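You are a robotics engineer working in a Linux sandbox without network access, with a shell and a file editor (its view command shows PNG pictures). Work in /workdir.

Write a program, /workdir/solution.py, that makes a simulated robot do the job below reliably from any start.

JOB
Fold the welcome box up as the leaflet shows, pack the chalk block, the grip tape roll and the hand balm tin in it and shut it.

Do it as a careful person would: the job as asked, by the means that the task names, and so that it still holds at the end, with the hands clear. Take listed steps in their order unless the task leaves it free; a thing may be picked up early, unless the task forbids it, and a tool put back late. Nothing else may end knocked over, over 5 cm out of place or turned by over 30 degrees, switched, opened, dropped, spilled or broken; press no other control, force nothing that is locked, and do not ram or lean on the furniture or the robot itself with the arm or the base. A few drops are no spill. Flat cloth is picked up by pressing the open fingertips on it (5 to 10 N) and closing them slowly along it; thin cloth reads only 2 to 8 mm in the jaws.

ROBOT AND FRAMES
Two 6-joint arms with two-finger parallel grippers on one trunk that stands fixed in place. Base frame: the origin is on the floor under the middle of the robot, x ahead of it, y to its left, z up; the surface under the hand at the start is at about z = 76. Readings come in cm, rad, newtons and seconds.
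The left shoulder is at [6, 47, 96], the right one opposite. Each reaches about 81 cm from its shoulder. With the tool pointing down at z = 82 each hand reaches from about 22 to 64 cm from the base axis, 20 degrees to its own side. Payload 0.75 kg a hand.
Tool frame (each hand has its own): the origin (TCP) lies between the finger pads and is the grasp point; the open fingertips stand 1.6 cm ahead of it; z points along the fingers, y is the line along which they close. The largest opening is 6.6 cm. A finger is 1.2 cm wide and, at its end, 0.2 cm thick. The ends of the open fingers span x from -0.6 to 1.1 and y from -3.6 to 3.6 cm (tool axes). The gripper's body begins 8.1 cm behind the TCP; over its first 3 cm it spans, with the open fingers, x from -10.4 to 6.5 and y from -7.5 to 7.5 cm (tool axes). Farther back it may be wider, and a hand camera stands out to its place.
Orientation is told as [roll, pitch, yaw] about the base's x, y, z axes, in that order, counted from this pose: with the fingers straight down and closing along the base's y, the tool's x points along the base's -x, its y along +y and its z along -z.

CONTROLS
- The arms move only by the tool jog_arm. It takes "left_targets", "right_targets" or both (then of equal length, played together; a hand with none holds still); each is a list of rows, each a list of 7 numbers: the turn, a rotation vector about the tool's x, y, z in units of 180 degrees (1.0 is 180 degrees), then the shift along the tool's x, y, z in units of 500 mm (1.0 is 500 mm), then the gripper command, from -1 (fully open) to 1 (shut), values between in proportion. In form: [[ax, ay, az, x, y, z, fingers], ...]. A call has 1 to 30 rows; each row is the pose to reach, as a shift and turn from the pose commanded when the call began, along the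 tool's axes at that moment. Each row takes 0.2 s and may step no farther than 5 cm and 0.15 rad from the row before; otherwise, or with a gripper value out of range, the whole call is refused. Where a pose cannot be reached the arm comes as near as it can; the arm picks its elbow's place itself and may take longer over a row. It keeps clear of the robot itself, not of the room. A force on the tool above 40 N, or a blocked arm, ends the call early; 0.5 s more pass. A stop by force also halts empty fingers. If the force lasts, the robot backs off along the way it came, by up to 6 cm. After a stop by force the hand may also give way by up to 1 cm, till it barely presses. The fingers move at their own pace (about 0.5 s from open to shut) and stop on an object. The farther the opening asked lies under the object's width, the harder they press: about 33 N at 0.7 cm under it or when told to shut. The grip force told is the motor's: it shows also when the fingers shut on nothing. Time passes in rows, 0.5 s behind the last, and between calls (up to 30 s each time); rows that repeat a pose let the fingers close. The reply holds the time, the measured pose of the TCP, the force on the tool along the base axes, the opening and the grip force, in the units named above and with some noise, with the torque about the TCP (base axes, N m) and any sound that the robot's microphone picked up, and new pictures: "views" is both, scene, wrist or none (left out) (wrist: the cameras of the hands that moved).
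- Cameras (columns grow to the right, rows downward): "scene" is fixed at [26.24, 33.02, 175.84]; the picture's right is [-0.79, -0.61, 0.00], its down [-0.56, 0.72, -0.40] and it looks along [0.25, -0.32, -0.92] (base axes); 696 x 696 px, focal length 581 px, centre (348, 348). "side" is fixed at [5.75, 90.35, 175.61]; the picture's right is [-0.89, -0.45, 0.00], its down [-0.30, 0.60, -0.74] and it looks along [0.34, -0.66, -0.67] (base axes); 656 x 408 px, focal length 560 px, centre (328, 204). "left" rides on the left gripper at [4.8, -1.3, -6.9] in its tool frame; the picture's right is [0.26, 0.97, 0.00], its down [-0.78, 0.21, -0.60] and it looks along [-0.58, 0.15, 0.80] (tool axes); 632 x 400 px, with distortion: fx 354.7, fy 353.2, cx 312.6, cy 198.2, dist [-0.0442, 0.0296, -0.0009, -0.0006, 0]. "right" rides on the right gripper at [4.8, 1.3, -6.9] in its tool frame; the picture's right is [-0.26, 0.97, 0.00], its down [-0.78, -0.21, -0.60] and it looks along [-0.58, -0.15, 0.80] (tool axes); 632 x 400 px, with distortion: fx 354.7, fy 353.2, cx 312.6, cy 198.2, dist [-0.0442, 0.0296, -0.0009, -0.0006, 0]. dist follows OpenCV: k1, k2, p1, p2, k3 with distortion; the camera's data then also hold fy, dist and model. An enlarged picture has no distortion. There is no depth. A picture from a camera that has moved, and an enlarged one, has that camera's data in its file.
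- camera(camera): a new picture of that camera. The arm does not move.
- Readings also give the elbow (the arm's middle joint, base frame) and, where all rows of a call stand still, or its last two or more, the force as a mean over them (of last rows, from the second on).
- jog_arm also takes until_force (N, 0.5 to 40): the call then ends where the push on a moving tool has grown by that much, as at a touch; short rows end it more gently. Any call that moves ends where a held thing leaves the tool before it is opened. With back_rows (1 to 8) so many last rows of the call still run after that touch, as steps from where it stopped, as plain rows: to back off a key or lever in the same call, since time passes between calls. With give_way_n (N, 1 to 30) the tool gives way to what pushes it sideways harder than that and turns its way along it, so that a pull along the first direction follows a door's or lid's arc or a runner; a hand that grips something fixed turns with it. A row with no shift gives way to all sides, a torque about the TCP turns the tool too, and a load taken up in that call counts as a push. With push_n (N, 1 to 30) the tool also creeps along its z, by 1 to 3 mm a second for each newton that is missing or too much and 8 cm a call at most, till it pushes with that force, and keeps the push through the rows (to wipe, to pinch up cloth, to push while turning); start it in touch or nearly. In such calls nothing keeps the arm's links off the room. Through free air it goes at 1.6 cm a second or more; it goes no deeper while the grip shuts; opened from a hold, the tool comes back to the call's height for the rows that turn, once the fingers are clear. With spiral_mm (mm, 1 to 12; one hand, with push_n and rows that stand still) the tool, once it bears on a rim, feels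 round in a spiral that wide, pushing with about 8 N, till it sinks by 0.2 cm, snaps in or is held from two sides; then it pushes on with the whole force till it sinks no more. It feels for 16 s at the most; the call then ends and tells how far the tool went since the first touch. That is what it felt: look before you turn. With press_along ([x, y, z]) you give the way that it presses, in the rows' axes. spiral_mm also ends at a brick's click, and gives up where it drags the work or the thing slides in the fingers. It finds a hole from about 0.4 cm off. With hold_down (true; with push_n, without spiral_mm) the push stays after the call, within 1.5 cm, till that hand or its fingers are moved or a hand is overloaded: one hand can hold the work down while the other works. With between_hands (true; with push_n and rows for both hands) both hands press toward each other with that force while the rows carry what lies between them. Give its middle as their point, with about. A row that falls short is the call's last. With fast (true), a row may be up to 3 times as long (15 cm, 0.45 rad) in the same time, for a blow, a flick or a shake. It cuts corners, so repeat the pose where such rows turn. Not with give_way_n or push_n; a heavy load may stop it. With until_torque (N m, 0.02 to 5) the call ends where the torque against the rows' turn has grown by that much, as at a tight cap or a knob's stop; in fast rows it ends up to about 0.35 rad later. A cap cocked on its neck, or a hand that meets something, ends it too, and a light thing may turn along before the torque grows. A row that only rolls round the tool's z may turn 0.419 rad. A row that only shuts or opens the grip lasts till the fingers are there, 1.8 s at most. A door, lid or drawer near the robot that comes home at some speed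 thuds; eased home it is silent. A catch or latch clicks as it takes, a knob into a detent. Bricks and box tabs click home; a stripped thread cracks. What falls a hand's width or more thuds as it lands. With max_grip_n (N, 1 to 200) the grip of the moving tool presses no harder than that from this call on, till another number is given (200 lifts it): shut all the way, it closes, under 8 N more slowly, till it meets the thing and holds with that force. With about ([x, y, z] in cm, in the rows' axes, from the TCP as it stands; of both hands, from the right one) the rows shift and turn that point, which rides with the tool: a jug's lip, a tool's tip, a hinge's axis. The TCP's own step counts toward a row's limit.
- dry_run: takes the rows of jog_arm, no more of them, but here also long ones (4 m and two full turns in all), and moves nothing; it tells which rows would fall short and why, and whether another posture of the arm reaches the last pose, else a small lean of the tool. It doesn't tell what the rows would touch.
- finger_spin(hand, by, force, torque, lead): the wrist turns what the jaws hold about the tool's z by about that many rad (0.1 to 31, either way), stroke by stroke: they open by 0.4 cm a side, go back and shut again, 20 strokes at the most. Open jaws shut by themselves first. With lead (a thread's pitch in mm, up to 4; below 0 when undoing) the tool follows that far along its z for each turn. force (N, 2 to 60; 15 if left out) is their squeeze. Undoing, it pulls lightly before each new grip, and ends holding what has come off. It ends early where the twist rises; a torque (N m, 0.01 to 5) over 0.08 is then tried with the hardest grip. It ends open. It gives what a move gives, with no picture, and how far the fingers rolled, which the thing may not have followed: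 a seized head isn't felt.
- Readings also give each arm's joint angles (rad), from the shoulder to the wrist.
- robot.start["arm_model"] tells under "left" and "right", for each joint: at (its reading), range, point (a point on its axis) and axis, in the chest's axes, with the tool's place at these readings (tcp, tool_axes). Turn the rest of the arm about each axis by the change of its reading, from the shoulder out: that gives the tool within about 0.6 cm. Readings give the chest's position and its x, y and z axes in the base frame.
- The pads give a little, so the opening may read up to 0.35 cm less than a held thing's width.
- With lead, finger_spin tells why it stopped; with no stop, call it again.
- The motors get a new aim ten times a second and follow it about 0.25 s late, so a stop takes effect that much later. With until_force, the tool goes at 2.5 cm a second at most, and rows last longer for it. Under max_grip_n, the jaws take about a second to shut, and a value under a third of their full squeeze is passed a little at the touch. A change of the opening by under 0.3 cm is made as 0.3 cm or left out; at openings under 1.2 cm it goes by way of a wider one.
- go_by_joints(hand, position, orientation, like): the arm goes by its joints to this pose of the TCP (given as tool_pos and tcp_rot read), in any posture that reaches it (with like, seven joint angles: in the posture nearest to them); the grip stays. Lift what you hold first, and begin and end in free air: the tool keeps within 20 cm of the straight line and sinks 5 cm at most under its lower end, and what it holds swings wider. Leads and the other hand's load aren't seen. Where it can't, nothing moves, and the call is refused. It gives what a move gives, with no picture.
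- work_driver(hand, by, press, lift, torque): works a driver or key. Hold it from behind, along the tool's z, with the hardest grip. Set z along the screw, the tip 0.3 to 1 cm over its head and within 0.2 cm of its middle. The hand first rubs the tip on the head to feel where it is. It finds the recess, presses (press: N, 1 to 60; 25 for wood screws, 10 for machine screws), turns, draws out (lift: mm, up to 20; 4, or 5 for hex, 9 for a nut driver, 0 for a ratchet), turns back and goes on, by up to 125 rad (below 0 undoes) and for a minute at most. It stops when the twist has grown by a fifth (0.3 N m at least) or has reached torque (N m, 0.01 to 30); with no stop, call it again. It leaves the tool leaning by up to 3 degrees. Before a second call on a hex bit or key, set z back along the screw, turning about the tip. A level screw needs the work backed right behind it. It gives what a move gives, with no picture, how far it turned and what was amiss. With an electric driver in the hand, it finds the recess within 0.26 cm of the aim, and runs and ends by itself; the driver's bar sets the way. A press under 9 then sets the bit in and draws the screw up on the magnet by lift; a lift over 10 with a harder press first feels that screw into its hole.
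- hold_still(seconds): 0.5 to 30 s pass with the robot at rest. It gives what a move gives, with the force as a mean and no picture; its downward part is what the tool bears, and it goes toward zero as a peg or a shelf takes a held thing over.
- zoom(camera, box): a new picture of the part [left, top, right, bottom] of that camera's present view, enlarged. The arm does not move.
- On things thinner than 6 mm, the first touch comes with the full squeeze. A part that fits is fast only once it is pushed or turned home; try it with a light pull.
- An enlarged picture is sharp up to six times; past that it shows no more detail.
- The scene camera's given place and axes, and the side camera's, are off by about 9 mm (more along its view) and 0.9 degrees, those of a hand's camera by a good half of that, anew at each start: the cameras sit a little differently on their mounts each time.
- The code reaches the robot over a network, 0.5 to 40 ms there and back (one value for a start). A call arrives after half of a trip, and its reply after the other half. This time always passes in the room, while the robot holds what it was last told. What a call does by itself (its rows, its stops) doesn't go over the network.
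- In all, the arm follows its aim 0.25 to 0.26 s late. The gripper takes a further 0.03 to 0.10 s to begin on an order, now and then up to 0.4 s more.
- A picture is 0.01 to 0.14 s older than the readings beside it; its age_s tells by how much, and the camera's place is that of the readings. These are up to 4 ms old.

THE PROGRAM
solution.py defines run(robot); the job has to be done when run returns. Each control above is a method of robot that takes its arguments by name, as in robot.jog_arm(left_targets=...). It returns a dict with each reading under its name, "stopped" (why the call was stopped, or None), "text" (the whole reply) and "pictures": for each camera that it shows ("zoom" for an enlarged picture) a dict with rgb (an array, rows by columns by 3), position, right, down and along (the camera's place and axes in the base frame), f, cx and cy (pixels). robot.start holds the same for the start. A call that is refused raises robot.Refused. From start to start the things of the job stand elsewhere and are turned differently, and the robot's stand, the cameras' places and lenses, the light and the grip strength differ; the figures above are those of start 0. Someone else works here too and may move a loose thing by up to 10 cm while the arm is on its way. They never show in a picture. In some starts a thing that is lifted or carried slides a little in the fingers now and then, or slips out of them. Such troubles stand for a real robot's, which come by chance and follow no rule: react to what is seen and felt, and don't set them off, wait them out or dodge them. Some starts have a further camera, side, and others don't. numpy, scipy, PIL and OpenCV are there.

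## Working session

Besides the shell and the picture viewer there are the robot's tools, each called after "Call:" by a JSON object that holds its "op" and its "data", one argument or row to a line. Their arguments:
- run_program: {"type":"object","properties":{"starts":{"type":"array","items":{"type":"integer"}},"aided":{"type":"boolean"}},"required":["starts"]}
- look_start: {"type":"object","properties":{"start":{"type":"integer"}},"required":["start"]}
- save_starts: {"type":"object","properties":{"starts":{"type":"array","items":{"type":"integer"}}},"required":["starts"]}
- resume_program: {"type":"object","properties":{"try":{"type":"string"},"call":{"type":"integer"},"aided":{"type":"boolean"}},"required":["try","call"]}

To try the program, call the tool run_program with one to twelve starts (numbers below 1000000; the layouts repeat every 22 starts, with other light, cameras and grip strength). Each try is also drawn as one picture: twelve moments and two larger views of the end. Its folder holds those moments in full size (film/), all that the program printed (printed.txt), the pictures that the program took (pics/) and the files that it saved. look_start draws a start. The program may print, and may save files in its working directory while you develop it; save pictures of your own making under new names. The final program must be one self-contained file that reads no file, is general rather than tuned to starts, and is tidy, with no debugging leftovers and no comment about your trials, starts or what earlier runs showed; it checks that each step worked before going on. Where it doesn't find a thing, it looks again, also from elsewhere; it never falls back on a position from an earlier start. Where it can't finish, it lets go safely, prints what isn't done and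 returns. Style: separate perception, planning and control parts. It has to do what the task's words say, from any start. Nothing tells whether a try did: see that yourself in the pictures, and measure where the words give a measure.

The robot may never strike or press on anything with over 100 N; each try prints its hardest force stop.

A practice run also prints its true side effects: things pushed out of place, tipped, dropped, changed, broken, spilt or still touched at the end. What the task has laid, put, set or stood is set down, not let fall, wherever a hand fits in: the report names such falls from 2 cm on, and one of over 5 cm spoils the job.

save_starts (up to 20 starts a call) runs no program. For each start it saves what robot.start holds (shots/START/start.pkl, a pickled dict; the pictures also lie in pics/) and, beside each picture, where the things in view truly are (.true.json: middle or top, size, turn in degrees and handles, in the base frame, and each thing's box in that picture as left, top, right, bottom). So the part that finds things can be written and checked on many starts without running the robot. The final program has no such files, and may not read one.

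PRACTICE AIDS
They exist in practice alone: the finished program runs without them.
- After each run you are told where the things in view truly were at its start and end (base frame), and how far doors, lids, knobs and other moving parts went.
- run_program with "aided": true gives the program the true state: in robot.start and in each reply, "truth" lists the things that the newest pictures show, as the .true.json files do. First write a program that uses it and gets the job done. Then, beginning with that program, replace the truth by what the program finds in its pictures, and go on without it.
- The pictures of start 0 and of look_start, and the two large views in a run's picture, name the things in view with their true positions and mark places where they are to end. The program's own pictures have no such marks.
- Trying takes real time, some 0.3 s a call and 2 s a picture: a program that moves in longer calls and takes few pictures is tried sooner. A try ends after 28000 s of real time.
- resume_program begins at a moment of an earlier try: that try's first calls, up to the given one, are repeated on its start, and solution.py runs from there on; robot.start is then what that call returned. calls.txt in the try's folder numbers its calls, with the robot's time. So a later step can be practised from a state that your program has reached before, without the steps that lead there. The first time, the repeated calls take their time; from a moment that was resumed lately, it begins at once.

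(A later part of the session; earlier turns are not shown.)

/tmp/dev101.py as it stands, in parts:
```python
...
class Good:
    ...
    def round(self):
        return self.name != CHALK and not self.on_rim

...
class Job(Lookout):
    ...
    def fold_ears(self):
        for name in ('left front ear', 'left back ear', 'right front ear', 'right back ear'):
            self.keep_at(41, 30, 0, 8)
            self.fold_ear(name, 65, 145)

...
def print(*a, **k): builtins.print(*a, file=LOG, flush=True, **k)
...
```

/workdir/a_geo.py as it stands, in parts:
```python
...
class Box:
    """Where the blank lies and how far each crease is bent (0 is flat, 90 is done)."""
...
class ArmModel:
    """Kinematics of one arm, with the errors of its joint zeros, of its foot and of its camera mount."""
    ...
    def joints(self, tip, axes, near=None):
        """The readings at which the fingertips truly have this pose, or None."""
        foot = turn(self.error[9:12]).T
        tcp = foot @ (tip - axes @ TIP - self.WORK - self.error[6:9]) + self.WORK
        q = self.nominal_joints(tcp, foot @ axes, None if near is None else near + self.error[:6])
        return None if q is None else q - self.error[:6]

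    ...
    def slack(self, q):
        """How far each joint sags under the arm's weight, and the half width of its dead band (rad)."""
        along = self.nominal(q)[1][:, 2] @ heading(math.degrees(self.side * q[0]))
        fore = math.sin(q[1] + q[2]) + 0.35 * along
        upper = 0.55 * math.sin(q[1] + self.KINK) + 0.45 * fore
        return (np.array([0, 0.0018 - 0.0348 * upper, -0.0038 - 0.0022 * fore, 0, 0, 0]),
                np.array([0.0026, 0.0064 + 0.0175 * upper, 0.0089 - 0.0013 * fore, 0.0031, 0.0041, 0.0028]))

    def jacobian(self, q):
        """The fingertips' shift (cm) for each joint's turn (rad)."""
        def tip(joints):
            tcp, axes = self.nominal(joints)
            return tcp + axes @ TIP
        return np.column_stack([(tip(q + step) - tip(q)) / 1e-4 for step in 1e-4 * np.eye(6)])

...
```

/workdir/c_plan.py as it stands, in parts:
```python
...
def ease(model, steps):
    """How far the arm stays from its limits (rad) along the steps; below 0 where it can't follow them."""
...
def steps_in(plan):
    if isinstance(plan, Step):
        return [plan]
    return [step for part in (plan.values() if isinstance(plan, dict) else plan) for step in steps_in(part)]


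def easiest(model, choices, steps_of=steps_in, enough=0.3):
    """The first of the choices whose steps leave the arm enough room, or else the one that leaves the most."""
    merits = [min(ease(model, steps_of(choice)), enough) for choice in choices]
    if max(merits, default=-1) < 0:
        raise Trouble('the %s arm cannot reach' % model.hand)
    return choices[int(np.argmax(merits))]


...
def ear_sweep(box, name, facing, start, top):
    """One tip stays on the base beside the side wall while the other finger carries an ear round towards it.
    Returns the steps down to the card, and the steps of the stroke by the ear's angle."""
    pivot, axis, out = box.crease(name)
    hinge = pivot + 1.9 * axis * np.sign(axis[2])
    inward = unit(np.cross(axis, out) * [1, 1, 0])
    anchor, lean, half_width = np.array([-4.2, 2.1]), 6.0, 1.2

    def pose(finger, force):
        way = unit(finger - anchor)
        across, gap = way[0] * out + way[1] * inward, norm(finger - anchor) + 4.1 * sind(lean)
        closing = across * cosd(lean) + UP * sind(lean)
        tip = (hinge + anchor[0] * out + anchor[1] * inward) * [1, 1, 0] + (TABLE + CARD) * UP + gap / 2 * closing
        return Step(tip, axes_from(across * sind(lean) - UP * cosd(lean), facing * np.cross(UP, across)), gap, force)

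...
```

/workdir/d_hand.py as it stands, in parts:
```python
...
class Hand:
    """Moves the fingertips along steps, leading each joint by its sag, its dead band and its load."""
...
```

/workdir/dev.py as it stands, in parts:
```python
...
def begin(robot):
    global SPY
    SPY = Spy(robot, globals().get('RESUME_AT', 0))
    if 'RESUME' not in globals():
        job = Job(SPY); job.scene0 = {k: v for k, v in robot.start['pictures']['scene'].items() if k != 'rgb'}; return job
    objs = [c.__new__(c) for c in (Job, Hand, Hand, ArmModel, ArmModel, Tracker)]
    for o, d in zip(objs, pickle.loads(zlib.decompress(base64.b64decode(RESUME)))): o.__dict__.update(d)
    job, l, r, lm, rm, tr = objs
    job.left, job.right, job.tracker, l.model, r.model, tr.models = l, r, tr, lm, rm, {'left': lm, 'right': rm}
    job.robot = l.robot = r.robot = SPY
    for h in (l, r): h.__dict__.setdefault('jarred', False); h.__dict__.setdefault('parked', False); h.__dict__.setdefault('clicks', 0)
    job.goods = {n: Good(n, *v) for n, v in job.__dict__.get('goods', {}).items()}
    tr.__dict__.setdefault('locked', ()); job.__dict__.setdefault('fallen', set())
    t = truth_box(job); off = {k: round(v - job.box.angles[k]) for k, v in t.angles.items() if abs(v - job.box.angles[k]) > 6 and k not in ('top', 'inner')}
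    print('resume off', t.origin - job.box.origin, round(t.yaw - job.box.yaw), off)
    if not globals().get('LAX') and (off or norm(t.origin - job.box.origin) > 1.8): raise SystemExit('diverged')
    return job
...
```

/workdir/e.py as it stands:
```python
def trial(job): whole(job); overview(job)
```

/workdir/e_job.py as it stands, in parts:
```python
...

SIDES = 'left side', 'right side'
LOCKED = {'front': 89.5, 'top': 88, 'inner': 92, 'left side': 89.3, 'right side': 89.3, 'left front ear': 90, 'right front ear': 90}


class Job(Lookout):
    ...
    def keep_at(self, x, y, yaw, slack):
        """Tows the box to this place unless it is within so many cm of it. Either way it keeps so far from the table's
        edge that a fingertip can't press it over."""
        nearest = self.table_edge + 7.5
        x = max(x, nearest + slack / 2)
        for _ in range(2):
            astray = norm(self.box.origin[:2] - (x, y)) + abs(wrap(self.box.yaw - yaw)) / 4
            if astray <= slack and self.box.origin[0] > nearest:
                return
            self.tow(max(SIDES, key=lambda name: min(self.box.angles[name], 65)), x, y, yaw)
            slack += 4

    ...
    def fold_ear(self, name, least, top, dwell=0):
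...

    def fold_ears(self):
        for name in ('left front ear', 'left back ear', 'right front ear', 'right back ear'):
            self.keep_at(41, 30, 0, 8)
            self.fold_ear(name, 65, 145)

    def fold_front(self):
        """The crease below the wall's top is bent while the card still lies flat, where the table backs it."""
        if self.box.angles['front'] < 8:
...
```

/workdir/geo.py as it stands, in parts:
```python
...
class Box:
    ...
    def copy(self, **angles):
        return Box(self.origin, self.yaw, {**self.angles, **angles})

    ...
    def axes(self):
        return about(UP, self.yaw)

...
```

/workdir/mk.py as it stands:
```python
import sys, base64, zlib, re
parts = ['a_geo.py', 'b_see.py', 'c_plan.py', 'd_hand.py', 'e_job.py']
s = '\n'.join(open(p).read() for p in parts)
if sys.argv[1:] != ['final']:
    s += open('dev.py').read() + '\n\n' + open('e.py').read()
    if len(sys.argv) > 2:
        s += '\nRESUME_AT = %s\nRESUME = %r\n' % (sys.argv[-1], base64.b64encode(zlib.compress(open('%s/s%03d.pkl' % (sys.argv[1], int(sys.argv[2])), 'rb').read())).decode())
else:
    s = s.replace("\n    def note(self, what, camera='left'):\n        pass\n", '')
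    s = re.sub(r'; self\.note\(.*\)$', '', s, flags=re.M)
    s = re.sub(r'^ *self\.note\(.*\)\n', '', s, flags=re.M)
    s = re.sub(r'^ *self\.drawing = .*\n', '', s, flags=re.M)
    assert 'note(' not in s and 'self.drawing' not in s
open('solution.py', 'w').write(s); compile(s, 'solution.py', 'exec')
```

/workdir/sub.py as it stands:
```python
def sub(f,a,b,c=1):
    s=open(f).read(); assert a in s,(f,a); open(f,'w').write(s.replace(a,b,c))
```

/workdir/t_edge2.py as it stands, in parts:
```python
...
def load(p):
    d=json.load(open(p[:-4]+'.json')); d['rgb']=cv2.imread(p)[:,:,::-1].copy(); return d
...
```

```bash
cd /workdir && cat > t_ear.py <<'EOF'
import glob,re,numpy as np
# box motion during each ear stroke in all dev logs
rows=[]
for f in sorted(glob.glob('runs/*/log.txt')):
    n=int(f.split('/')[1][:3])
    if n<69: continue
    t=open(f).read()
    m=re.search(r'== STAGE fold_ears(.*?)== STAGE',t,re.S)
    if not m: continue
    pre=re.findall(r'true \[([-\d.]+), ([-\d.]+)\] ([-\d.]+)',t[:m.start()])
    if not pre: continue
    last=np.array(pre[-1],float); out=[]; bent=False
    for l in m.group(1).split('\n'):
        if 'note bent' in l: bent=True
        k=re.search(r'true \[([-\d.]+), ([-\d.]+)\] ([-\d.]+)',l)
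        if k:
            now=np.array(k.groups(),float)
            if bent: out.append('%.1f/%.0f'%(np.hypot(*(now-last)[:2]),now[2]-last[2]))
            bent=False; last=now
    print(f.split('/')[1],' '.join(out))
EOF
python3 t_ear.py
```

```text
069_start11 4.2/13 0.6/1 0.6/1 0.6/2
069_start14 0.3/-1 0.5/1 1.9/1 0.6/0 0.8/3
069_start3 0.3/0 0.9/1 0.8/1 0.6/2
069_start7 6.4/33 0.4/-2 0.4/0 1.4/2 1.0/3 0.8/3
071_start1 0.2/0 0.5/0 0.6/1 0.4/0
071_start10 0.4/-1 0.7/1 0.8/1 0.2/-1
071_start13 5.9/29 0.1/0 0.6/0 0.7/0 0.4/0
071_start14 0.2/-1 0.6/1 0.8/0 0.5/0
071_start19 0.3/-1 0.5/1 0.7/0 1.1/-2
071_start2 0.5/0 0.4/1 0.7/0 0.4/0
071_start20 5.9/29 0.4/0 0.4/0 0.8/1 0.4/0
071_start3 0.2/-1 0.4/1 0.7/1 0.4/0
071_start4 0.3/0 0.4/0 0.7/1 0.6/-1
071_start5 0.6/-3 0.4/0 0.7/1 0.5/0
071_start6 0.8/5 0.5/0 0.8/1 0.6/-1
071_start9 0.3/-1 0.6/1 0.8/0 0.5/0
074_start22 0.2/0 0.4/0 0.8/1 0.4/0
074_start27 6.7/33 0.4/-1 0.5/1 0.8/1 0.4/0
074_start29 0.2/-1 0.6/0 1.1/2 0.4/0
074_start30 0.2/-1 0.4/1 0.7/1 0.4/-1
074_start32 0.2/-1 0.4/1 0.8/1 1.1/-2
074_start33 0.3/0 0.5/0 0.7/1 0.4/0
074_start34 5.1/29 0.6/-1 0.7/0 0.5/1 0.4/0
074_start37 0.5/0 0.6/0 0.6/0 0.3/0
074_start38 0.6/0 0.4/1 0.7/0 0.3/-1
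074_start39 0.2/0 0.6/0 0.7/1 0.4/0
074_start40 5.7/27 0.5/0 0.7/1 0.6/0 0.4/1
074_start43 0.2/0 0.4/0 1.4/3 0.4/0
075_start45 9.0/66 0.4/3 0.5/1 0.4/1 0.6/0
075_start46 0.8/-3 0.4/0 0.7/1 0.3/0
075_start47 0.4/0 0.5/0 0.8/1 1.0/-1
075_start48 0.1/-1 0.5/1 1.1/2 0.5/-1
075_start49 0.4/-1 0.6/1 1.4/3 0.4/0
075_start50 0.3/0 0.4/0 0.7/1 0.3/0
075_start53 5.4/26 0.4/0 0.4/1 0.4/0 0.4/0
075_start55 0.3/-1 0.6/1 0.6/0 0.5/0
075_start57 7.1/37 0.1/-1 0.4/0 0.9/0 0.9/-2
075_start58 0.2/0 0.6/0 0.6/0 1.1/-1
075_start63 2.1/14 0.6/0 0.6/1 0.3/0
075_start64 0.4/-1 0.4/0 0.9/2 0.4/-1
084_start66 0.6/3 0.5/0 0.6/0 0.4/0
084_start67 0.3/-1 0.5/1 1.0/1 0.3/0
084_start68 7.0/36 0.4/-1 0.6/1 0.5/0 0.4/0
084_start69 6.4/30 0.1/0 0.5/0 0.5/0 0.5/0
084_start70 0.2/-1 0.4/0 0.5/1 0.3/-1
084_start71 0.2/0 0.6/0 1.0/2 0.4/0
084_start72 0.2/-1 0.6/0 0.5/1 0.4/0
084_start73 0.1/-1 0.4/1 0.6/1 0.4/0
084_start74 0.2/0 0.7/0 0.9/2 1.3/-3
084_start75 6.9/34 0.6/0 0.4/0 0.7/1 0.4/1
084_start76 0.1/-1 0.5/1 1.0/2 0.4/-1
084_start77 0.3/-1 0.4/1 1.0/1 0.3/-1
089_start81 7.0/36 0.3/-1 1.0/1 0.7/0 0.8/-1
089_start85 5.4/24 0.5/-1 0.5/1 0.5/0 0.6/2
089_start88 0.4/-1 0.6/0 0.6/1 0.3/-1
089_start90 5.5/28 0.4/0 0.4/1 0.6/0 0.9/0
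089_start91 0.3/0 0.5/0 0.6/0 0.3/0
089_start92 0.9/6 0.6/0 1.0/2 1.4/-3
089_start93 1.3/6 0.4/0 0.6/1 1.1/-2
089_start94 0.2/-1 0.5/1 0.9/2 1.0/-2
089_start95 0.2/-1 0.4/0 0.9/2 0.4/0
089_start96 0.4/-1 0.5/0 0.6/1 0.4/0
089_start97 0.4/0 0.5/0 0.6/0 0.6/0
089_start98 0.4/0 0.5/0 0.8/1 1.1/-2
090_start100 1.9/12 0.5/0 0.5/1 0.4/0
090_start101 0.2/0 0.5/0 0.6/0 0.4/1
090_start102 0.2/0 0.5/0 0.8/1 0.4/-1
090_start103 0.1/-1 0.4/0 0.6/1 0.6/-1
090_start104 0.2/-1 0.4/0 0.8/1 0.6/1
090_start105 0.3/0 0.4/0 0.7/1 0.3/-1
090_start106 0.2/0 0.4/0 0.8/2 0.4/-1
090_start107 0.3/0 0.4/0 0.9/2 0.4/0
090_start108 0.2/0 0.5/1 0.9/1 0.5/-1
090_start109 0.9/5 0.5/1 0.6/0 1.0/-1
090_start81 0.2/-1 0.4/1 0.7/1 0.5/1
090_start99 4.7/20 0.6/0 0.8/2 0.4/0
101_start119 7.3/38 0.3/-1 0.5/1 0.6/1 0.4/-1
101_start141 0.4/-1 0.5/1 0.6/0 0.3/0
101_start163 0.4/-1 0.5/1 0.5/0 0.4/0
101_start20 1.3/7 0.4/0 0.6/1 0.4/0
101_start75 1.5/10 0.6/0 0.6/1 0.3/0
101_start9 0.4/0 0.5/0 0.6/1 0.4/-1
```

```bash
cd /workdir && cat > t_ear2.py <<'EOF'
import glob,re,numpy as np
rows=[]
for f in sorted(glob.glob('runs/*/log.txt')):
    n=int(f.split('/')[1][:3])
    if n<74: continue
    t=open(f).read()
    m=re.search(r'== STAGE fold_ears(.*?)== STAGE',t,re.S)
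    if not m: continue
    body=m.group(1); k=body.index('note bent'); 
    pre=[l for l in (t[:m.start()]+body[:k]).split('\n') if ' see ' in l and 'true [' in l][-1]
    last=np.array(re.search(r'true \[([-\d.]+), ([-\d.]+)\] ([-\d.]+)',pre).groups(),float); ls=re.search(r'ls=(\d+)',pre).group(1)
    now=np.array(re.search(r'true \[([-\d.]+), ([-\d.]+)\] ([-\d.]+)',body[k:]).groups(),float)
    L=[l for l in body[:k].split('\n') if ' lag ' in l][-4:]
    o=[]
    for l in L:
        lag=np.array(re.search(r'lag \[(.*?)\]',l).group(1).split(),float); F=np.array(eval(re.search(r'F (\[.*?\])',l).group(1))); w=re.search(r'w ([\d.]+) gf ([\d.]+)',l).groups()
        o.append('z%5.2f F%3.0f%4.0f%4.0f w%s/%s'%(lag[2],*F,w[0],w[1]))
    rows.append((now[2]-last[2],'%s %s ls%s | '%(f.split('/')[1].replace('_start',':').ljust(7),last[:].round(0).astype(int),ls)+' | '.join(o[1:])))
rows.sort()
for r in rows[:12]+rows[-28:]: print('%3.0f'%r[0],r[1])
EOF
python3 t_ear2.py
```

```text
 -3 075:46  [39 30  0] ls81 | z 0.02 F-14  11  28 w6.59/0.0 | z 0.03 F  7  -7  10 w4.73/0.0 | z 0.04 F 11 -10   7 w2.63/0.0
 -1 074:29  [36 30 -7] ls83 | z-0.03 F -8   7  31 w6.57/0.0 | z-0.01 F  9  -8   7 w4.98/0.0 | z 0.01 F  5  -6   5 w2.58/0.1
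 -1 074:30  [41 30 -1] ls82 | z-0.05 F -9   6  22 w6.58/0.0 | z-0.04 F 13 -10   7 w4.96/0.0 | z-0.00 F 10  -9   6 w2.58/0.1
 -1 074:32  [37 31 -5] ls83 | z 0.12 F -9   6  30 w6.52/0.0 | z 0.16 F  8  -6  14 w4.9/0.0 | z 0.18 F  6  -7  11 w2.59/0.0
 -1 075:48  [38 30 -5] ls81 | z 0.03 F-13   9  28 w6.58/0.0 | z 0.04 F  6  -6  12 w4.82/0.2 | z 0.04 F  9  -8   4 w2.55/0.1
 -1 075:49  [37 30 -3] ls82 | z-0.09 F -8   5  24 w6.55/0.0 | z-0.08 F  8  -8   8 w4.79/0.1 | z-0.03 F  7  -9   6 w2.58/0.1
 -1 075:55  [40 30 -1] ls82 | z-0.04 F -6   4  29 w6.55/0.0 | z-0.02 F  8  -6  11 w4.86/0.0 | z 0.01 F 10  -6   8 w2.32/0.0
 -1 075:64  [38 31 -3] ls83 | z 0.12 F-11   8  28 w6.58/0.0 | z 0.18 F  7  -6  14 w4.88/0.0 | z 0.17 F  9 -10  10 w2.54/0.0
 -1 084:67  [36 31 -4] ls82 | z-0.02 F-11   9  25 w6.57/0.1 | z 0.03 F  8  -9  10 w4.96/0.0 | z 0.03 F  7  -9   5 w2.54/0.0
 -1 084:70  [40 30  0] ls82 | z-0.01 F-10   7  25 w6.59/0.0 | z 0.02 F  7  -6   9 w5.0/0.0 | z 0.05 F 11  -9   6 w2.55/0.0
 -1 084:72  [44 29  4] ls83 | z 0.01 F-15  10  25 w6.58/0.1 | z 0.05 F  9  -7   9 w4.77/0.1 | z 0.08 F 10  -8  10 w2.61/0.1
 -1 084:73  [35 30 -6] ls82 | z-0.03 F-10   8  27 w6.58/0.0 | z 0.02 F  8  -7   9 w4.99/0.1 | z 0.01 F  6  -8   5 w2.55/0.0
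  0 090:102 [36 30 -6] ls81 | z 0.02 F -9   7  27 w6.54/0.1 | z 0.05 F  8  -6   7 w5.02/0.0 | z 0.08 F  8 -10   6 w2.62/0.1
  0 090:105 [37 30 -4] ls83 | z 0.09 F-11  10  31 w6.58/0.0 | z 0.12 F  8  -5  14 w4.86/0.1 | z 0.15 F 10 -10   7 w2.45/0.1
  0 090:106 [37 30 -5] ls82 | z 0.04 F-12  10  27 w6.58/0.0 | z 0.06 F  7  -6  10 w4.79/0.1 | z 0.07 F  9  -6   9 w2.58/0.1
  0 090:107 [39 30 -3] ls80 | z 0.06 F-12   9  28 w6.57/0.0 | z 0.08 F  9  -6  12 w4.91/0.1 | z 0.10 F  4  -6   8 w2.63/0.1
  0 090:108 [36 30 -7] ls83 | z 0.04 F -9   8  26 w6.53/0.0 | z 0.07 F  7  -5  12 w4.83/0.0 | z 0.10 F  9 -10   7 w2.58/0.1
  0 101:9   [43 30 -1] ls81 | z 0.04 F-16  11  26 w6.57/0.0 | z 0.08 F  8  -4  15 w4.9/0.6 | z 0.10 F  9  -7  10 w2.58/0.1
  3 084:66  [41 30  0] ls84 | z 0.05 F -8   6  28 w6.56/0.0 | z 0.10 F  9  -6   9 w5.0/0.1 | z 0.09 F 12  -6   8 w2.54/0.0
  5 090:109 [41 30  1] ls83 | z-0.01 F-10   7  25 w6.51/0.1 | z 0.03 F 10  -7   7 w4.83/0.1 | z 0.04 F 11  -7   6 w2.37/0.0
  6 089:92  [39 30 -4] ls83 | z-0.02 F-11  10  28 w6.58/0.1 | z 0.04 F 11  -8   8 w4.92/0.0 | z 0.04 F  8  -6   7 w2.58/0.0
  6 089:93  [41 29 -1] ls82 | z-0.06 F-10   7  24 w6.55/0.0 | z-0.03 F  8  -4   6 w4.7/0.1 | z-0.01 F  6  -5   5 w2.6/0.1
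  7 101:20  [40 30  0] ls83 | z 0.07 F-13  10  30 w6.59/0.0 | z 0.11 F 10  -6  10 w5.03/0.0 | z 0.08 F 11  -6  10 w2.42/0.1
 10 101:75  [40 31  1] ls83 | z 0.00 F-15  12  28 w6.6/0.0 | z 0.06 F 10  -6   8 w4.99/0.0 | z 0.09 F  9  -8   8 w2.55/0.1
 12 090:100 [37 30  0] ls83 | z 0.06 F-12  10  25 w6.53/0.1 | z 0.10 F 11  -6  12 w4.91/0.1 | z 0.10 F 10  -8   7 w2.46/0.4
 14 075:63  [35 30 -8] ls83 | z 0.04 F -8   9  27 w6.55/0.0 | z 0.07 F 10  -6  12 w4.85/0.2 | z 0.08 F  5  -6   4 w2.63/5.6
 20 090:99  [42 28  0] ls84 | z-0.02 F-16  12  28 w6.58/0.1 | z 0.02 F  6  -4  12 w5.08/0.0 | z 0.05 F  8 -12   6 w2.62/6.4
 24 089:85  [44 30  4] ls84 | z 0.06 F-10   5  26 w6.56/0.1 | z 0.14 F 11  -7  12 w5.4/1.8 | z 0.12 F 12 -11   8 w2.6/0.7
 26 075:53  [42 31  1] ls83 | z 0.05 F -8   6  23 w6.55/0.1 | z 0.16 F  9  -8   9 w6.18/5.1 | z 0.09 F  9 -11   8 w2.73/8.3
 27 074:40  [45 30  3] ls83 | z 0.14 F-12   8  27 w6.58/0.0 | z 0.27 F 10 -10  11 w6.34/6.2 | z 0.20 F  4  -6   8 w2.63/4.8
 28 089:90  [40 30  0] ls82 | z 0.07 F-12   9  30 w6.58/0.1 | z 0.17 F 11 -10  11 w6.19/7.1 | z 0.13 F  6  -8   8 w2.79/7.0
 29 074:34  [40 30 -4] ls84 | z 0.11 F-10   8  28 w6.57/0.0 | z 0.27 F 11  -9  13 w6.43/7.4 | z 0.24 F  8  -9  11 w3.82/17.0
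 30 084:69  [42 29 -3] ls84 | z 0.05 F -6   6  25 w6.57/0.0 | z 0.18 F  6  -5   9 w6.33/7.0 | z 0.09 F  5  -6   7 w2.58/3.1
 33 074:27  [40 30 -5] ls84 | z-0.03 F-12  10  28 w6.54/0.0 | z 0.12 F 12 -10  11 w6.46/5.4 | z 0.05 F  8  -9   7 w2.58/3.1
 34 084:75  [37 31 -5] ls83 | z 0.04 F-13  13  29 w6.53/0.0 | z 0.14 F  8 -10  11 w6.45/4.8 | z 0.08 F  9 -10   6 w2.57/3.9
 36 084:68  [40 30 -2] ls84 | z 0.09 F-10   8  25 w6.57/0.0 | z 0.17 F 10  -9  12 w6.5/6.2 | z 0.12 F  8  -8   6 w2.59/4.8
 36 089:81  [34 31 -5] ls84 | z 0.08 F -8   8  32 w6.53/0.0 | z 0.20 F  8  -9   9 w6.49/6.3 | z 0.11 F  7 -11   5 w2.65/7.2
 37 075:57  [40 30 -1] ls82 | z 0.05 F-14  10  26 w6.58/0.1 | z 0.15 F 10  -8  13 w6.46/4.9 | z 0.08 F 10 -10  10 w2.68/9.3
 38 101:119 [43 30  2] ls83 | z-0.00 F -8   6  26 w6.54/0.1 | z 0.17 F  8  -8  12 w6.57/6.9 | z 0.06 F 13 -10   7 w2.7/6.0
 66 075:45  [36 31 -6] ls84 | z 0.03 F -8   8  31 w6.57/0.0 | z 0.15 F  8  -9  10 w6.46/5.0 | z 0.11 F  6  -3  11 w3.08/15.1
```

```bash
cd /workdir && cat > t_ear3.py <<'EOF'
exec(open('a_geo.py').read()+open('b_see.py').read()+open('c_plan.py').read())
import pickle
np.set_printoptions(precision=2,suppress=True,linewidth=200)
st=pickle.load(open('shots/0/start.pkl','rb')); L=ArmModel('left',st)
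box=Box(42.5,30.4,1.2,{'left side':83,'right side':81})
for name in ('left front ear','left back ear','right front ear','right back ear'):
    plans=[ear_sweep(box,name,f,0,145) for f in (1,-1)]
    setting,stroke=easiest(L,plans); print(name,[round(float(ease(L,steps_in(p))),2) for p in plans])
    for a,s in list(stroke.items())[:14:2]+list(stroke.items())[14::5]:
        ends=[(s.tip+k*s.opening/2*s.axes[:,1]-box.origin)@box.axes for k in(-1,1)]
        ends.sort(key=lambda e:e[2]); print('  %3.0f'%a,ends[0],ends[1],'%.2f'%s.opening,L.joints(s.tip,s.axes)[:3].round(3))
EOF
python3 t_ear3.py
```

```text
left front ear [-0.02, 0.47]
    0 [-7.06 -2.63  0.3 ] [-10.53  -8.16   0.99] 6.57 [0.61 0.39 2.08]
   10 [-7.06 -2.63  0.3 ] [-10.24  -8.35   0.99] 6.58 [0.61 0.39 2.08]
   20 [-7.06 -2.63  0.3 ] [-9.9  -8.51  0.99] 6.56 [0.61 0.39 2.08]
   30 [-7.06 -2.63  0.3 ] [-9.47 -8.68  0.98] 6.55 [0.61 0.39 2.07]
   40 [-7.06 -2.63  0.3 ] [-8.92 -8.88  0.99] 6.56 [0.6  0.39 2.07]
   50 [-7.06 -2.63  0.3 ] [-8.21 -9.04  0.98] 6.55 [0.6  0.39 2.07]
   60 [-7.06 -2.63  0.3 ] [-7.27 -9.14  0.98] 6.55 [0.6  0.4  2.06]
   70 [-7.06 -2.63  0.3 ] [-6.15 -9.05  0.98] 6.52 [0.6  0.4  2.06]
   95 [-7.06 -2.63  0.3 ] [-5.62 -7.32  0.82] 4.93 [0.58 0.39 2.08]
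  120 [-7.06 -2.63  0.3 ] [-5.89 -5.83  0.66] 3.42 [0.57 0.38 2.1 ]
  145 [-7.06 -2.63  0.3 ] [-6.33 -4.97  0.56] 2.46 [0.56 0.37 2.12]
left back ear [0.54, 0.19]
    0 [-7.06  2.63  0.3 ] [-10.53   8.16   0.99] 6.57 [0.42 0.31 2.23]
   10 [-7.06  2.63  0.3 ] [-10.24   8.35   0.99] 6.58 [0.42 0.31 2.23]
   20 [-7.06  2.63  0.3 ] [-9.9   8.51  0.99] 6.56 [0.42 0.31 2.22]
   30 [-7.06  2.63  0.3 ] [-9.47  8.68  0.98] 6.55 [0.42 0.31 2.22]
   40 [-7.06  2.63  0.3 ] [-8.92  8.88  0.99] 6.56 [0.42 0.31 2.22]
   50 [-7.06  2.63  0.3 ] [-8.21  9.04  0.98] 6.55 [0.42 0.32 2.21]
   60 [-7.06  2.63  0.3 ] [-7.27  9.14  0.98] 6.55 [0.42 0.32 2.21]
   70 [-7.06  2.63  0.3 ] [-6.15  9.05  0.98] 6.52 [0.42 0.32 2.2 ]
   95 [-7.06  2.63  0.3 ] [-5.62  7.32  0.82] 4.93 [0.44 0.33 2.19]
  120 [-7.06  2.63  0.3 ] [-5.89  5.83  0.66] 3.42 [0.46 0.33 2.19]
  145 [-7.06  2.63  0.3 ] [-6.33  4.97  0.56] 2.46 [0.48 0.34 2.18]
right front ear [-0.03, 0.52]
    0 [ 7.2  -2.63  0.3 ] [10.67 -8.16  0.99] 6.57 [0.42 0.7  1.47]
   10 [ 7.2  -2.63  0.3 ] [10.38 -8.35  0.99] 6.58 [0.42 0.7  1.47]
   20 [ 7.2  -2.63  0.3 ] [10.04 -8.51  0.99] 6.56 [0.42 0.7  1.47]
   30 [ 7.2  -2.63  0.3 ] [ 9.62 -8.68  0.98] 6.55 [0.42 0.7  1.47]
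   40 [ 7.2  -2.63  0.3 ] [ 9.07 -8.88  0.99] 6.56 [0.42 0.7  1.48]
   50 [ 7.2  -2.63  0.3 ] [ 8.35 -9.04  0.98] 6.55 [0.42 0.7  1.48]
   60 [ 7.2  -2.63  0.3 ] [ 7.42 -9.14  0.98] 6.55 [0.43 0.69 1.49]
   70 [ 7.2  -2.63  0.3 ] [ 6.29 -9.05  0.98] 6.52 [0.43 0.69 1.49]
   95 [ 7.2  -2.63  0.3 ] [ 5.76 -7.32  0.82] 4.93 [0.41 0.68 1.51]
  120 [ 7.2  -2.63  0.3 ] [ 6.04 -5.83  0.66] 3.42 [0.4  0.68 1.51]
  145 [ 7.2  -2.63  0.3 ] [ 6.48 -4.97  0.56] 2.46 [0.39 0.68 1.51]
right back ear [0.57, -0.03]
    0 [7.2  2.63 0.3 ] [10.67  8.16  0.99] 6.57 [0.29 0.64 1.6 ]
   10 [7.2  2.63 0.3 ] [10.38  8.35  0.99] 6.58 [0.29 0.63 1.6 ]
   20 [7.2  2.63 0.3 ] [10.04  8.51  0.99] 6.56 [0.29 0.63 1.6 ]
   30 [7.2  2.63 0.3 ] [9.62 8.68 0.98] 6.55 [0.28 0.63 1.61]
   40 [7.2  2.63 0.3 ] [9.07 8.88 0.99] 6.56 [0.28 0.63 1.61]
   50 [7.2  2.63 0.3 ] [8.35 9.04 0.98] 6.55 [0.28 0.63 1.62]
   60 [7.2  2.63 0.3 ] [7.42 9.14 0.98] 6.55 [0.28 0.62 1.62]
   70 [7.2  2.63 0.3 ] [6.29 9.05 0.98] 6.52 [0.28 0.62 1.63]
   95 [7.2  2.63 0.3 ] [5.76 7.32 0.82] 4.93 [0.3  0.63 1.62]
  120 [7.2  2.63 0.3 ] [6.04 5.83 0.66] 3.42 [0.31 0.64 1.6 ]
  145 [7.2  2.63 0.3 ] [6.48 4.97 0.56] 2.46 [0.32 0.65 1.58]
```

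```bash
cd /workdir && cat > t_ear4.py <<'EOF'
exec(open('a_geo.py').read()+open('b_see.py').read()+open('c_plan.py').read()+open('d_hand.py').read())
import pickle,types
np.set_printoptions(precision=2,suppress=True,linewidth=200)
st=pickle.load(open('shots/0/start.pkl','rb')); h=Hand(types.SimpleNamespace(start=st),'left'); L=h.model
for pose in ((42.5,30.4,1.2),(36,30,-6)):
  box=Box(*pose,{'left side':83,'right side':81})
  for name in ('left front ear','left back ear','right front ear','right back ear'):
    setting,stroke=easiest(L,[ear_sweep(box,name,f,0,145) for f in (1,-1)])
    h.q=L.joints(setting[0].tip,setting[0].axes); h.band=np.zeros(6); h.force=np.zeros(3)
    def go(steps,pace):
        rows=h.rows(steps,pace); h.aim,h.opening,h.q,h.band,h.force=rows[-1]; return rows
    go(setting[1:2],1.5); go(setting[2:],0.5); b0=h.band.copy(); out=[]
    for a,s in stroke.items():
        go([s],0.5); out.append(h.band.copy())
    out=np.array(out)
    sym=lambda v:''.join('+' if x>0.5 else '-' if x<-0.5 else '0' for x in v)
    print(name.ljust(16),sym(b0),*[sym(out[:,j]) for j in (1,2,4)], 'N per flip', (np.linalg.pinv(L.jacobian(h.q).T)[2]*100*L.STIFFNESS*2*L.slack(h.q)[1]).round(0))
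EOF
python3 t_ear4.py
```

```text
left front ear   ++++-- +++++++++++++++--------------- ---------------+++++++++++++++ ------------------------------ N per flip [ -0. -14.   4.  -0.   1.  -0.]
left back ear    -++--+ ++++++++++++++++++++++++++++++ ------------------------------ -------------------------+++++ N per flip [  0. -14.   3.   0.   1.  -0.]
right front ear  ++++-- 0----------------------------- ++0+++++++++++++++++++++++++++ +++++++++++++++++++++++++----- N per flip [ -0. -12.   2.  -0.   1.  -0.]
right back ear   -++--+ ---------------+++++++++++++++ +++++++++++++++--------------- +++++++++++++++++++++++++++++0 N per flip [  0. -12.   2.   0.   1.  -0.]
left front ear   ++++-- +++++++++++++++--------------- ---------------+++++++++++++++ -----------------------------0 N per flip [ -0. -15.   4.  -0.   1.  -0.]
left back ear    -++--+ ++++++++++++++++++++++++++++++ ------------------------------ -------------------------0++++ N per flip [  0. -15.   4.   0.   1.  -0.]
right front ear  ++++-- 0---------------------0+++++00 ++++++++++++++++++++++++++++++ +++++++++++++++++++++++++0---- N per flip [ -0. -13.   3.  -0.   1.   0.]
right back ear   -++--+ ---------------+++++++++++++++ +++++++++++++++--------------- +++++++++++++++++++++++++++++- N per flip [  0. -13.   3.   0.   1.  -0.]
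```

```bash
cd /workdir && python3 - <<'EOF'
from sub import sub
sub('c_plan.py', '''    """One tip stays on the base beside the side wall while the other finger carries an ear round towards it.
    Returns the steps down to the card, and the steps of the stroke by the ear's angle."""''', '''    """One tip stays on the base beside the side wall, as near to the crease as the ear's swing allows, while the other
    finger carries the ear round towards it. Returns the steps down to the card, and those of the stroke by the ear's angle."""''')
sub('c_plan.py', "anchor, lean, half_width = np.array([-4.2, 2.1]), 6.0, 1.2", "anchor, lean, half_width = np.array([-np.interp(top, (100, 145), (2.4, 4.2)), 2.1]), 6.0, 1.2")
sub('e_job.py', '''        """Tows the box to this place unless it is within so many cm of it. Either way it keeps so far from the table's
        edge that a fingertip can't press it over."""
        nearest = self.table_edge + 7.5
        x = max(x, nearest + slack / 2)
''', '''        """Tows the box to this place unless it is within so many cm of it. The more it may stray, the further it is kept
        from the table's edge."""
        nearest = self.table_edge + 7 + slack / 2
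        x = max(x, nearest + 3)
''')
sub('e_job.py', '''    def fold_ears(self):
        for name in ('left front ear', 'left back ear', 'right front ear', 'right back ear'):
            self.keep_at(41, 30, 0, 8)
            self.fold_ear(name, 65, 145)
''', '''    def fold_ears(self):
        """A short stroke with a long lever comes first, as a full one on an unbent ear would swivel the blank."""
        for name in ('left front ear', 'left back ear', 'right front ear', 'right back ear'):
            for least, top in ((25, 100), (65, 145)):
                self.keep_at(41, 30, 0, 8)
                self.fold_ear(name, least, top)
''')
sub('dev.py', "job.__dict__.setdefault('fallen', set())", "job.__dict__.setdefault('fallen', set()); job.__dict__.setdefault('table_edge', 20.0)")
EOF
sed -i "s/ear_sweep(box,name,f,0,145)/ear_sweep(box,name,f,0,100)/" t_ear3.py && python3 t_ear3.py | head -24
echo "def trial(job): job.fold_ears()" > e.py; ls runs/101_start119/s11*.pkl; python3 mk.py runs/101_start119 115; for r in 089_start90 090_start99 089_start81 084_start75; do grep -h 'STAGE fold_ears' runs/$r/log.txt; done
```

```text
left front ear [-0.07, 0.48]
    0 [-7.06 -4.43  0.3 ] [-10.53  -9.96   0.99] 6.57 [0.65 0.41 2.04]
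   10 [-7.06 -4.43  0.3 ] [ -9.92 -10.28   0.98] 6.55 [0.65 0.41 2.03]
   20 [-7.06 -4.43  0.3 ] [ -9.21 -10.58   0.98] 6.55 [0.65 0.41 2.03]
   30 [-7.06 -4.43  0.3 ] [ -8.44 -10.68   0.97] 6.43 [0.64 0.42 2.02]
   40 [-7.06 -4.43  0.3 ] [ -7.76 -10.45   0.94] 6.10 [0.64 0.42 2.02]
   50 [-7.06 -4.43  0.3 ] [ -7.14 -10.11   0.9 ] 5.71 [0.63 0.41 2.03]
   60 [-7.06 -4.43  0.3 ] [-6.6  -9.66  0.85] 5.27 [0.62 0.41 2.03]
   70 [-7.06 -4.43  0.3 ] [-6.15 -9.11  0.8 ] 4.79 [0.62 0.41 2.04]
   95 [-7.06 -4.43  0.3 ] [-5.53 -7.49  0.66] 3.43 [0.61 0.4  2.06]
left back ear [0.5, -0.01]
    0 [-7.06  4.43  0.3 ] [-10.53   9.96   0.99] 6.57 [0.37 0.29 2.26]
   10 [-7.06  4.43  0.3 ] [-9.92 10.28  0.98] 6.55 [0.37 0.29 2.25]
   20 [-7.06  4.43  0.3 ] [-9.21 10.58  0.98] 6.55 [0.37 0.3  2.25]
   30 [-7.06  4.43  0.3 ] [-8.44 10.68  0.97] 6.43 [0.37 0.3  2.24]
   40 [-7.06  4.43  0.3 ] [-7.76 10.45  0.94] 6.10 [0.37 0.3  2.24]
   50 [-7.06  4.43  0.3 ] [-7.14 10.11  0.9 ] 5.71 [0.38 0.31 2.23]
   60 [-7.06  4.43  0.3 ] [-6.6   9.66  0.85] 5.27 [0.38 0.31 2.23]
   70 [-7.06  4.43  0.3 ] [-6.15  9.11  0.8 ] 4.79 [0.39 0.31 2.22]
   95 [-7.06  4.43  0.3 ] [-5.53  7.49  0.66] 3.43 [0.41 0.32 2.22]
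right front ear [-0.05, 0.5]
    0 [ 7.2  -4.43  0.3 ] [10.67 -9.96  0.99] 6.57 [0.45 0.72 1.42]
   10 [ 7.2  -4.43  0.3 ] [ 10.06 -10.28   0.98] 6.55 [0.45 0.72 1.43]
   20 [ 7.2  -4.43  0.3 ] [  9.35 -10.58   0.98] 6.55 [0.46 0.72 1.43]
runs/101_start119/s115.pkl
== STAGE fold_ears 143 t356
== STAGE fold_ears 121 t300
== STAGE fold_ears 158 t408
== STAGE fold_ears 213 t531
```

Call:
{"op": "resume_program", "data": {
  "try": "101_start119",
  "call": 115,
  "aided": true
}}

```text
start 119: the program ran to its end; ended at 455 s after 90 calls; force stops 1, the hardest at 40 N; side effects: none; picture: runs/102_start119/film.png
truly, at the start (base frame, cm): welcome box middle [56.7, 30.2, 76.1], turned -22.0 degrees; chalk block middle [40.5, 9.0, 78.3], turned -87.0 degrees; welcome box inside top [56.7, 30.4, 76.3], turned -22.0 degrees; grip tape roll middle [40.4, 0.0, 78.1], turned -91.0 degrees; hand balm tin middle [40.3, -9.0, 78.1], turned -91.0 degrees; goods board middle [40.4, 0.0, 76.4], turned -91.0 degrees; welcome box left side middle [46.6, 34.3, 76.1], turned to 0.0 degrees (shut 90.0, open 0.0); welcome box left back ear middle [50.1, 42.8, 76.1], turned to 0.0 degrees (shut 90.0, open 0.0); welcome box left front ear middle [43.1, 25.4, 76.1], turned to -0.0 degrees (shut 90.0, open 0.0); welcome box left lid wing middle [54.5, 51.0, 76.1], turned to 0.0 degrees (shut 90.0, open 0.0); welcome box back wall middle [60.2, 38.9, 76.1], turned to -0.0 degrees (shut 90.0, open 0.0); welcome box inner wall middle [51.3, 17.0, 76.1], turned to 0.0 degrees (shut 90.0, open 0.0); welcome box front wall middle [53.2, 21.6, 76.1], turned to -0.0 degrees (shut 90.0, open 0.0); welcome box wall top middle [52.3, 19.3, 76.1], turned to 0.0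 degrees (shut 90.0, open 0.0); welcome box lid middle [63.5, 47.0, 76.1], turned to -0.0 degrees (shut 90.0, open 0.0); table box left latch middle [68.7, -12.7, 87.9], turned to 148.0 degrees (shut 0.0, open 150.0)
truly, at the end (base frame, cm): welcome box middle [44.8, 30.1, 76.2], turned 5.0 degrees; chalk block middle [40.4, 8.4, 78.3], turned -86.0 degrees; welcome box inside top [44.8, 30.3, 76.3], turned 5.0 degrees; grip tape roll middle [40.4, -0.6, 78.1], turned -90.0 degrees; hand balm tin middle [40.4, -9.6, 78.1], turned -90.0 degrees; welcome box right back ear middle [51.5, 38.0, 79.1], turned to 79.7 degrees (shut 90.0, open 0.0); welcome box right side middle [54.3, 31.0, 78.1], turned to 65.4 degrees (shut 90.0, open 0.0); welcome box back wall middle [44.0, 39.4, 76.2], turned to 0.0 degrees (shut 90.0, open 0.0); welcome box left back ear middle [37.1, 37.0, 78.9], turned to 74.3 degrees (shut 90.0, open 0.0); welcome box right front ear middle [52.6, 23.2, 79.2], turned to 74.3 degrees (shut 90.0, open 0.0); welcome box left side middle [35.5, 29.3, 78.2], turned to 72.0 degrees (shut 90.0, open 0.0); welcome box lid middle [43.2, 48.2, 76.2], turned to -0.0 degrees (shut 90.0, open 0.0); welcome box right lid wing middle [52.9, 49.3, 76.2], turned to 0.1 degrees (shut 90.0, open 0.0); welcome box left front ear middle [38.6, 21.9, 79.0], turned to 72.4 degrees (shut 90.0, open 0.0); welcome box front wall middle [45.6, 20.8, 76.2], turned to 0.2 degrees (shut 90.0, open 0.0); welcome box wall top middle [45.8, 18.4, 76.2], turned to 0.3 degrees (shut 90.0, open 0.0)
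truly, parts that move: welcome box left side turns from 90 (shut) to 0 (open) degrees: 0 at the start, 0 to 140.2 on the way, 72 at the end; welcome box left back ear turns from 90 (shut) to 0 (open) degrees: 0 at the start, -12.2 to 141.3 on the way, 74.3 at the end; welcome box left front ear turns from 90 (shut) to 0 (open) degrees: -0 at the start, -12.2 to 138.9 on the way, 72.4 at the end; welcome box left lid wing turns from 90 (shut) to 0 (open) degrees: 0 at the start, 0 to 0.1 on the way, 0.1 at the end; welcome box back wall turns from 90 (shut) to 0 (open) degrees: -0 at the start, -0 to 1 on the way, 0 at the end; welcome box inner wall turns from 90 (shut) to 0 (open) degrees: 0 at the start, 0 to 0.2 on the way, 0.2 at the end; welcome box front wall turns from 90 (shut) to 0 (open) degrees: -0 at the start, -0 to 0.6 on the way, 0.2 at the end; welcome box wall top turns from 90 (shut) to 0 (open) degrees: 0 at the start, 0 to 0.3 on the way, 0.3 at the end
```

```bash
cd /workdir && cut -c1-170 runs/102_start119/log.txt | grep -v ' lag .* F \[.*-[6-9]\.[0-9]\] w'; sed -n '/ t432 /,/STAGE fold_front/p' runs/101_start119/log.txt | grep ' see '
```

```text
resume off [ 1.3  -0.06  0.  ] 1 {}
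   119 l lag [ 0.12 -0.03  0.04] F [2.8, -1.0, 4.9] w 6.57 gf 0.0
   120 l lag [0.05 0.05 0.03] F [-10.6, 7.2, 24.4] w 6.54 gf 0.0
   121 l lag [0.16 0.04 0.07] F [11.3, -7.1, 9.8] w 3.53 gf 0.0
   122 l lag [0.14 0.06 0.03] F [9.8, -5.6, 12.1] w 3.12 gf 0.0
123 note bent to 100 [43.0, 30.3, 76.1] 2.0 0 lfe=99 ls=80 rs=81
   124 l lag [0.01 0.22 0.04] F [-8.6, 8.4, 14.1] w 5.7 gf 2.1
128 t310 see left ok [185 188] [42.4 30.5  0.7] ls=77 lfe=51 rs=80 | true [42.9, 30.6] 1.0  lfe=50 ls=77 rs=81
   130 l lag [ 0.05 -0.05  0.03] F [4.0, -1.5, 5.2] w 6.5 gf 0.0
   131 l lag [-0.03  0.05  0.01] F [-12.7, 6.6, 25.5] w 6.46 gf 0.0
   132 l lag [ 0.02 -0.06  0.04] F [8.9, -7.1, 10.2] w 4.86 gf 0.0
   133 l lag [ 0.12 -0.12  0.05] F [11.0, -9.4, 8.6] w 2.55 gf 0.1
134 note bent to 145 [42.9, 30.5, 76.1] 1.0 0 lfe=139 ls=75 rs=81
   135 l lag [0.03 0.34 0.03] F [-12.1, 10.8, 15.8] w 6.31 gf 2.0
139 t331 see left ok [188 188] [42.3 30.8  0.3] ls=76 lfe=74 rs=80 | true [42.9, 30.9] 1.0  lfe=73 ls=75 rs=81
   141 l lag [ 0.04 -0.06  0.09] F [3.8, -2.2, 6.0] w 6.57 gf 0.0
   142 l lag [0.01 0.   0.01] F [-15.1, 4.0, 25.4] w 6.42 gf 0.1
   143 l lag [ 0.19  0.19 -0.01] F [7.6, 0.1, 26.3] w 3.31 gf 0.0
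   144 l lag [0.23 0.27 0.04] F [11.3, -0.2, 10.2] w 3.27 gf 0.1
145 note bent to 100 [42.9, 30.8, 76.1] 0.0 0 lbe=93 ls=73 lfe=73 rs=81
   146 l lag [ 0.07 -0.22  0.04] F [8.2, -4.9, -0.7] w 5.78 gf 0.4
   148 l lag [ 0.02  0.   -0.13] F [-1.2, 1.6, -10.4] w 6.57 gf 0.1
150 t354 see left ok [209 210] [42.3 30.2  1.1] ls=72 lfe=74 lbe=49 rs=80 | true [42.9, 30.3] 2.0  lbe=49 ls=72 lfe=73 rs=81
   152 l lag [0.06 0.   0.1 ] F [1.3, -2.9, 6.5] w 6.57 gf 0.0
   153 l lag [0.07 0.1  0.01] F [-15.4, 6.2, 25.2] w 6.42 gf 0.0
   154 l lag [0.13 0.24 0.02] F [-8.9, 7.4, 22.8] w 4.83 gf 0.1
   155 l lag [0.19 0.26 0.01] F [0.0, 6.0, 24.7] w 2.51 gf 0.0
156 note bent to 145 [42.9, 30.2, 76.1] 2.0 0 lbe=141 ls=72 lfe=73 rs=81
   157 l lag [ 0.02 -0.33  0.05] F [10.2, -7.2, -2.4] w 6.57 gf 0.7
161 t374 see left ok [221 221] [42.2 29.8  1.6] ls=72 lfe=74 lbe=75 rs=81 | true [42.8, 29.8] 2.0  lbe=75 ls=72 lfe=73 rs=81
   163 l lag [-0.04 -0.14  0.14] F [-12.9, 6.6, 2.7] w 6.57 gf 0.0
   164 l lag [-0.12 -0.08  0.04] F [17.4, -8.6, 9.8] w 6.46 gf 0.1
   165 l lag [-0.14 -0.17  0.03] F [-12.5, 3.7, 25.0] w 3.34 gf 0.0
   166 l lag [-0.15 -0.12  0.01] F [-16.8, 5.1, 22.9] w 2.96 gf 0.1
167 note bent to 100 [42.8, 29.8, 76.1] 2.0 0 rfe=95 rs=70 lfe=73 ls=72 lbe=75
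   168 l lag [0.18 0.22 0.07] F [-13.1, 7.8, 11.1] w 5.7 gf 0.9
172 t395 see left ok [ 85 116] [43.4 30.3  2.4] ls=72 lfe=74? lbe=75 rs=79 rfe=46 | true [43.2, 30.3] 3.0  rfe=48 rs=67 lfe=73 ls=72 lbe=75
   174 l lag [ 0.14 -0.14  0.27] F [-8.4, 3.7, 3.9] w 6.5 gf 0.0
   175 l lag [-0.16 -0.01  0.06] F [5.3, -2.7, 7.8] w 6.38 gf 0.0
   176 l lag [-0.18 -0.03  0.06] F [2.0, -1.6, 4.6] w 4.75 gf 0.0
   177 l lag [-0.28 -0.29  0.04] F [9.9, -6.4, 12.4] w 2.58 gf 0.1
178 note bent to 145 [43.2, 30.2, 76.1] 3.0 0 rfe=142 rs=63 lfe=73 ls=72 lbe=75
   179 l lag [0.11 0.31 0.06] F [-12.3, 6.8, 11.6] w 6.16 gf 0.1
   180 l lag [-0.09  0.13 -0.04] F [17.5, -7.4, -5.6] w 6.57 gf 0.1
183 t416 see left ok [123 123] [43.  30.7  2.8] ls=73 lfe=74? lbe=75 rs=65 rfe=75 | true [43.6, 30.7] 3.0  rfe=75 rs=65 lfe=73 ls=72 lbe=74
   185 l lag [ 0.04 -0.06  0.22] F [3.9, -2.0, 6.3] w 6.57 gf 0.0
   186 l lag [-0.12 -0.03  0.03] F [9.7, -2.9, 10.8] w 6.54 gf 0.1
   187 l lag [-0.04 -0.3  -0.01] F [-15.6, 3.6, 21.6] w 3.31 gf 0.1
   188 l lag [-0.03 -0.32 -0.01] F [-15.1, 3.4, 20.8] w 3.0 gf 0.1
189 note bent to 100 [43.9, 30.6, 76.1] 5.0 0 rbe=100 rs=59 rfe=75 lbe=74 ls=72 lfe=72
   190 l lag [ 0.07 -0.29  0.12] F [14.1, -3.9, -0.8] w 5.66 gf 0.5
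194 t435 see left ok [123 123] [43.6 30.4  4.4] ls=72? lfe=74? lbe=75? rs=65 rfe=75 rbe=53 | true [44.2, 30.4] 5.0  rbe=51 rs=66 lbe=74 rfe=74 ls=72 lfe=72
   196 l lag [ 0.01 -0.14  0.06] F [2.9, -0.3, 3.7] w 6.42 gf 0.2
   197 l lag [-0.08 -0.09  0.02] F [4.6, -1.0, 7.9] w 6.42 gf 0.1
   198 l lag [-0.01 -0.17  0.03] F [-16.7, 3.4, 21.1] w 4.79 gf 0.1
   199 l lag [-0.1  -0.1   0.02] F [-8.5, 1.7, 22.5] w 2.55 gf 0.0
200 note bent to 145 [44.5, 30.4, 76.1] 5.0 0 rbe=150 rs=62 rfe=74 lbe=74 ls=72 lfe=72
   201 l lag [ 0.09 -0.34  0.07] F [17.1, -6.7, -0.2] w 6.19 gf 0.7
205 t455 see left ok [130 131] [44.2 30.1  4.5] ls=72? lfe=74? lbe=75? rs=65 rfe=75 rbe=80 | true [44.8, 30.1] 5.0  rbe=80 rs=65 lbe=74 rfe=74 ls=72 lfe=72
178 t432 see left ok [124 125] [42.5 30.1  0.9] ls=80 lfe=70 lbe=67 rs=72 rfe=73 | true [43.1, 30.1] 2.0  rfe=72 rs=72 lfe=69 ls=79 lbe=67
189 t455 see left ok [135 136] [42.9 29.8  0.7] ls=80 lfe=70? lbe=67 rs=66 rfe=72 rbe=77 | true [43.4, 29.8] 1.0  rbe=77 rs=66 lbe=67 rfe=72 ls=79 lfe=69
```

```bash
cd /workdir && python3 - <<'EOF'
from sub import sub
sub('e_job.py', '''        """A short stroke with a long lever comes first, as a full one on an unbent ear would swivel the blank."""
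        for name in ('left front ear', 'left back ear', 'right front ear', 'right back ear'):
            for least, top in ((25, 100), (65, 145)):
                self.keep_at(41, 30, 0, 8)
                self.fold_ear(name, least, top)
''', '''        """The first ear begins with a short stroke on a long lever, which keeps the blank from swivelling."""
        for name, least, top in [(EARS[0], 25, 100)] + [(name, 65, 145) for name in EARS]:
            self.keep_at(41, 30, 0, 8)
            self.fold_ear(name, least, top)
''')
sub('e_job.py', "SIDES = 'left side', 'right side'\n", "SIDES = 'left side', 'right side'\nEARS = 'left front ear', 'left back ear', 'right front ear', 'right back ear'\n")
EOF
echo "def trial(job): job.fold_ear(EARS[0], 25, 100); job.fold_ear(EARS[0], 65, 145)" > e.py; ls runs/089_start90/s143.pkl runs/090_start99/s121.pkl runs/089_start81/s158.pkl; python3 mk.py runs/089_start90 143
```

```text
runs/089_start81/s158.pkl
runs/089_start90/s143.pkl
runs/090_start99/s121.pkl
```

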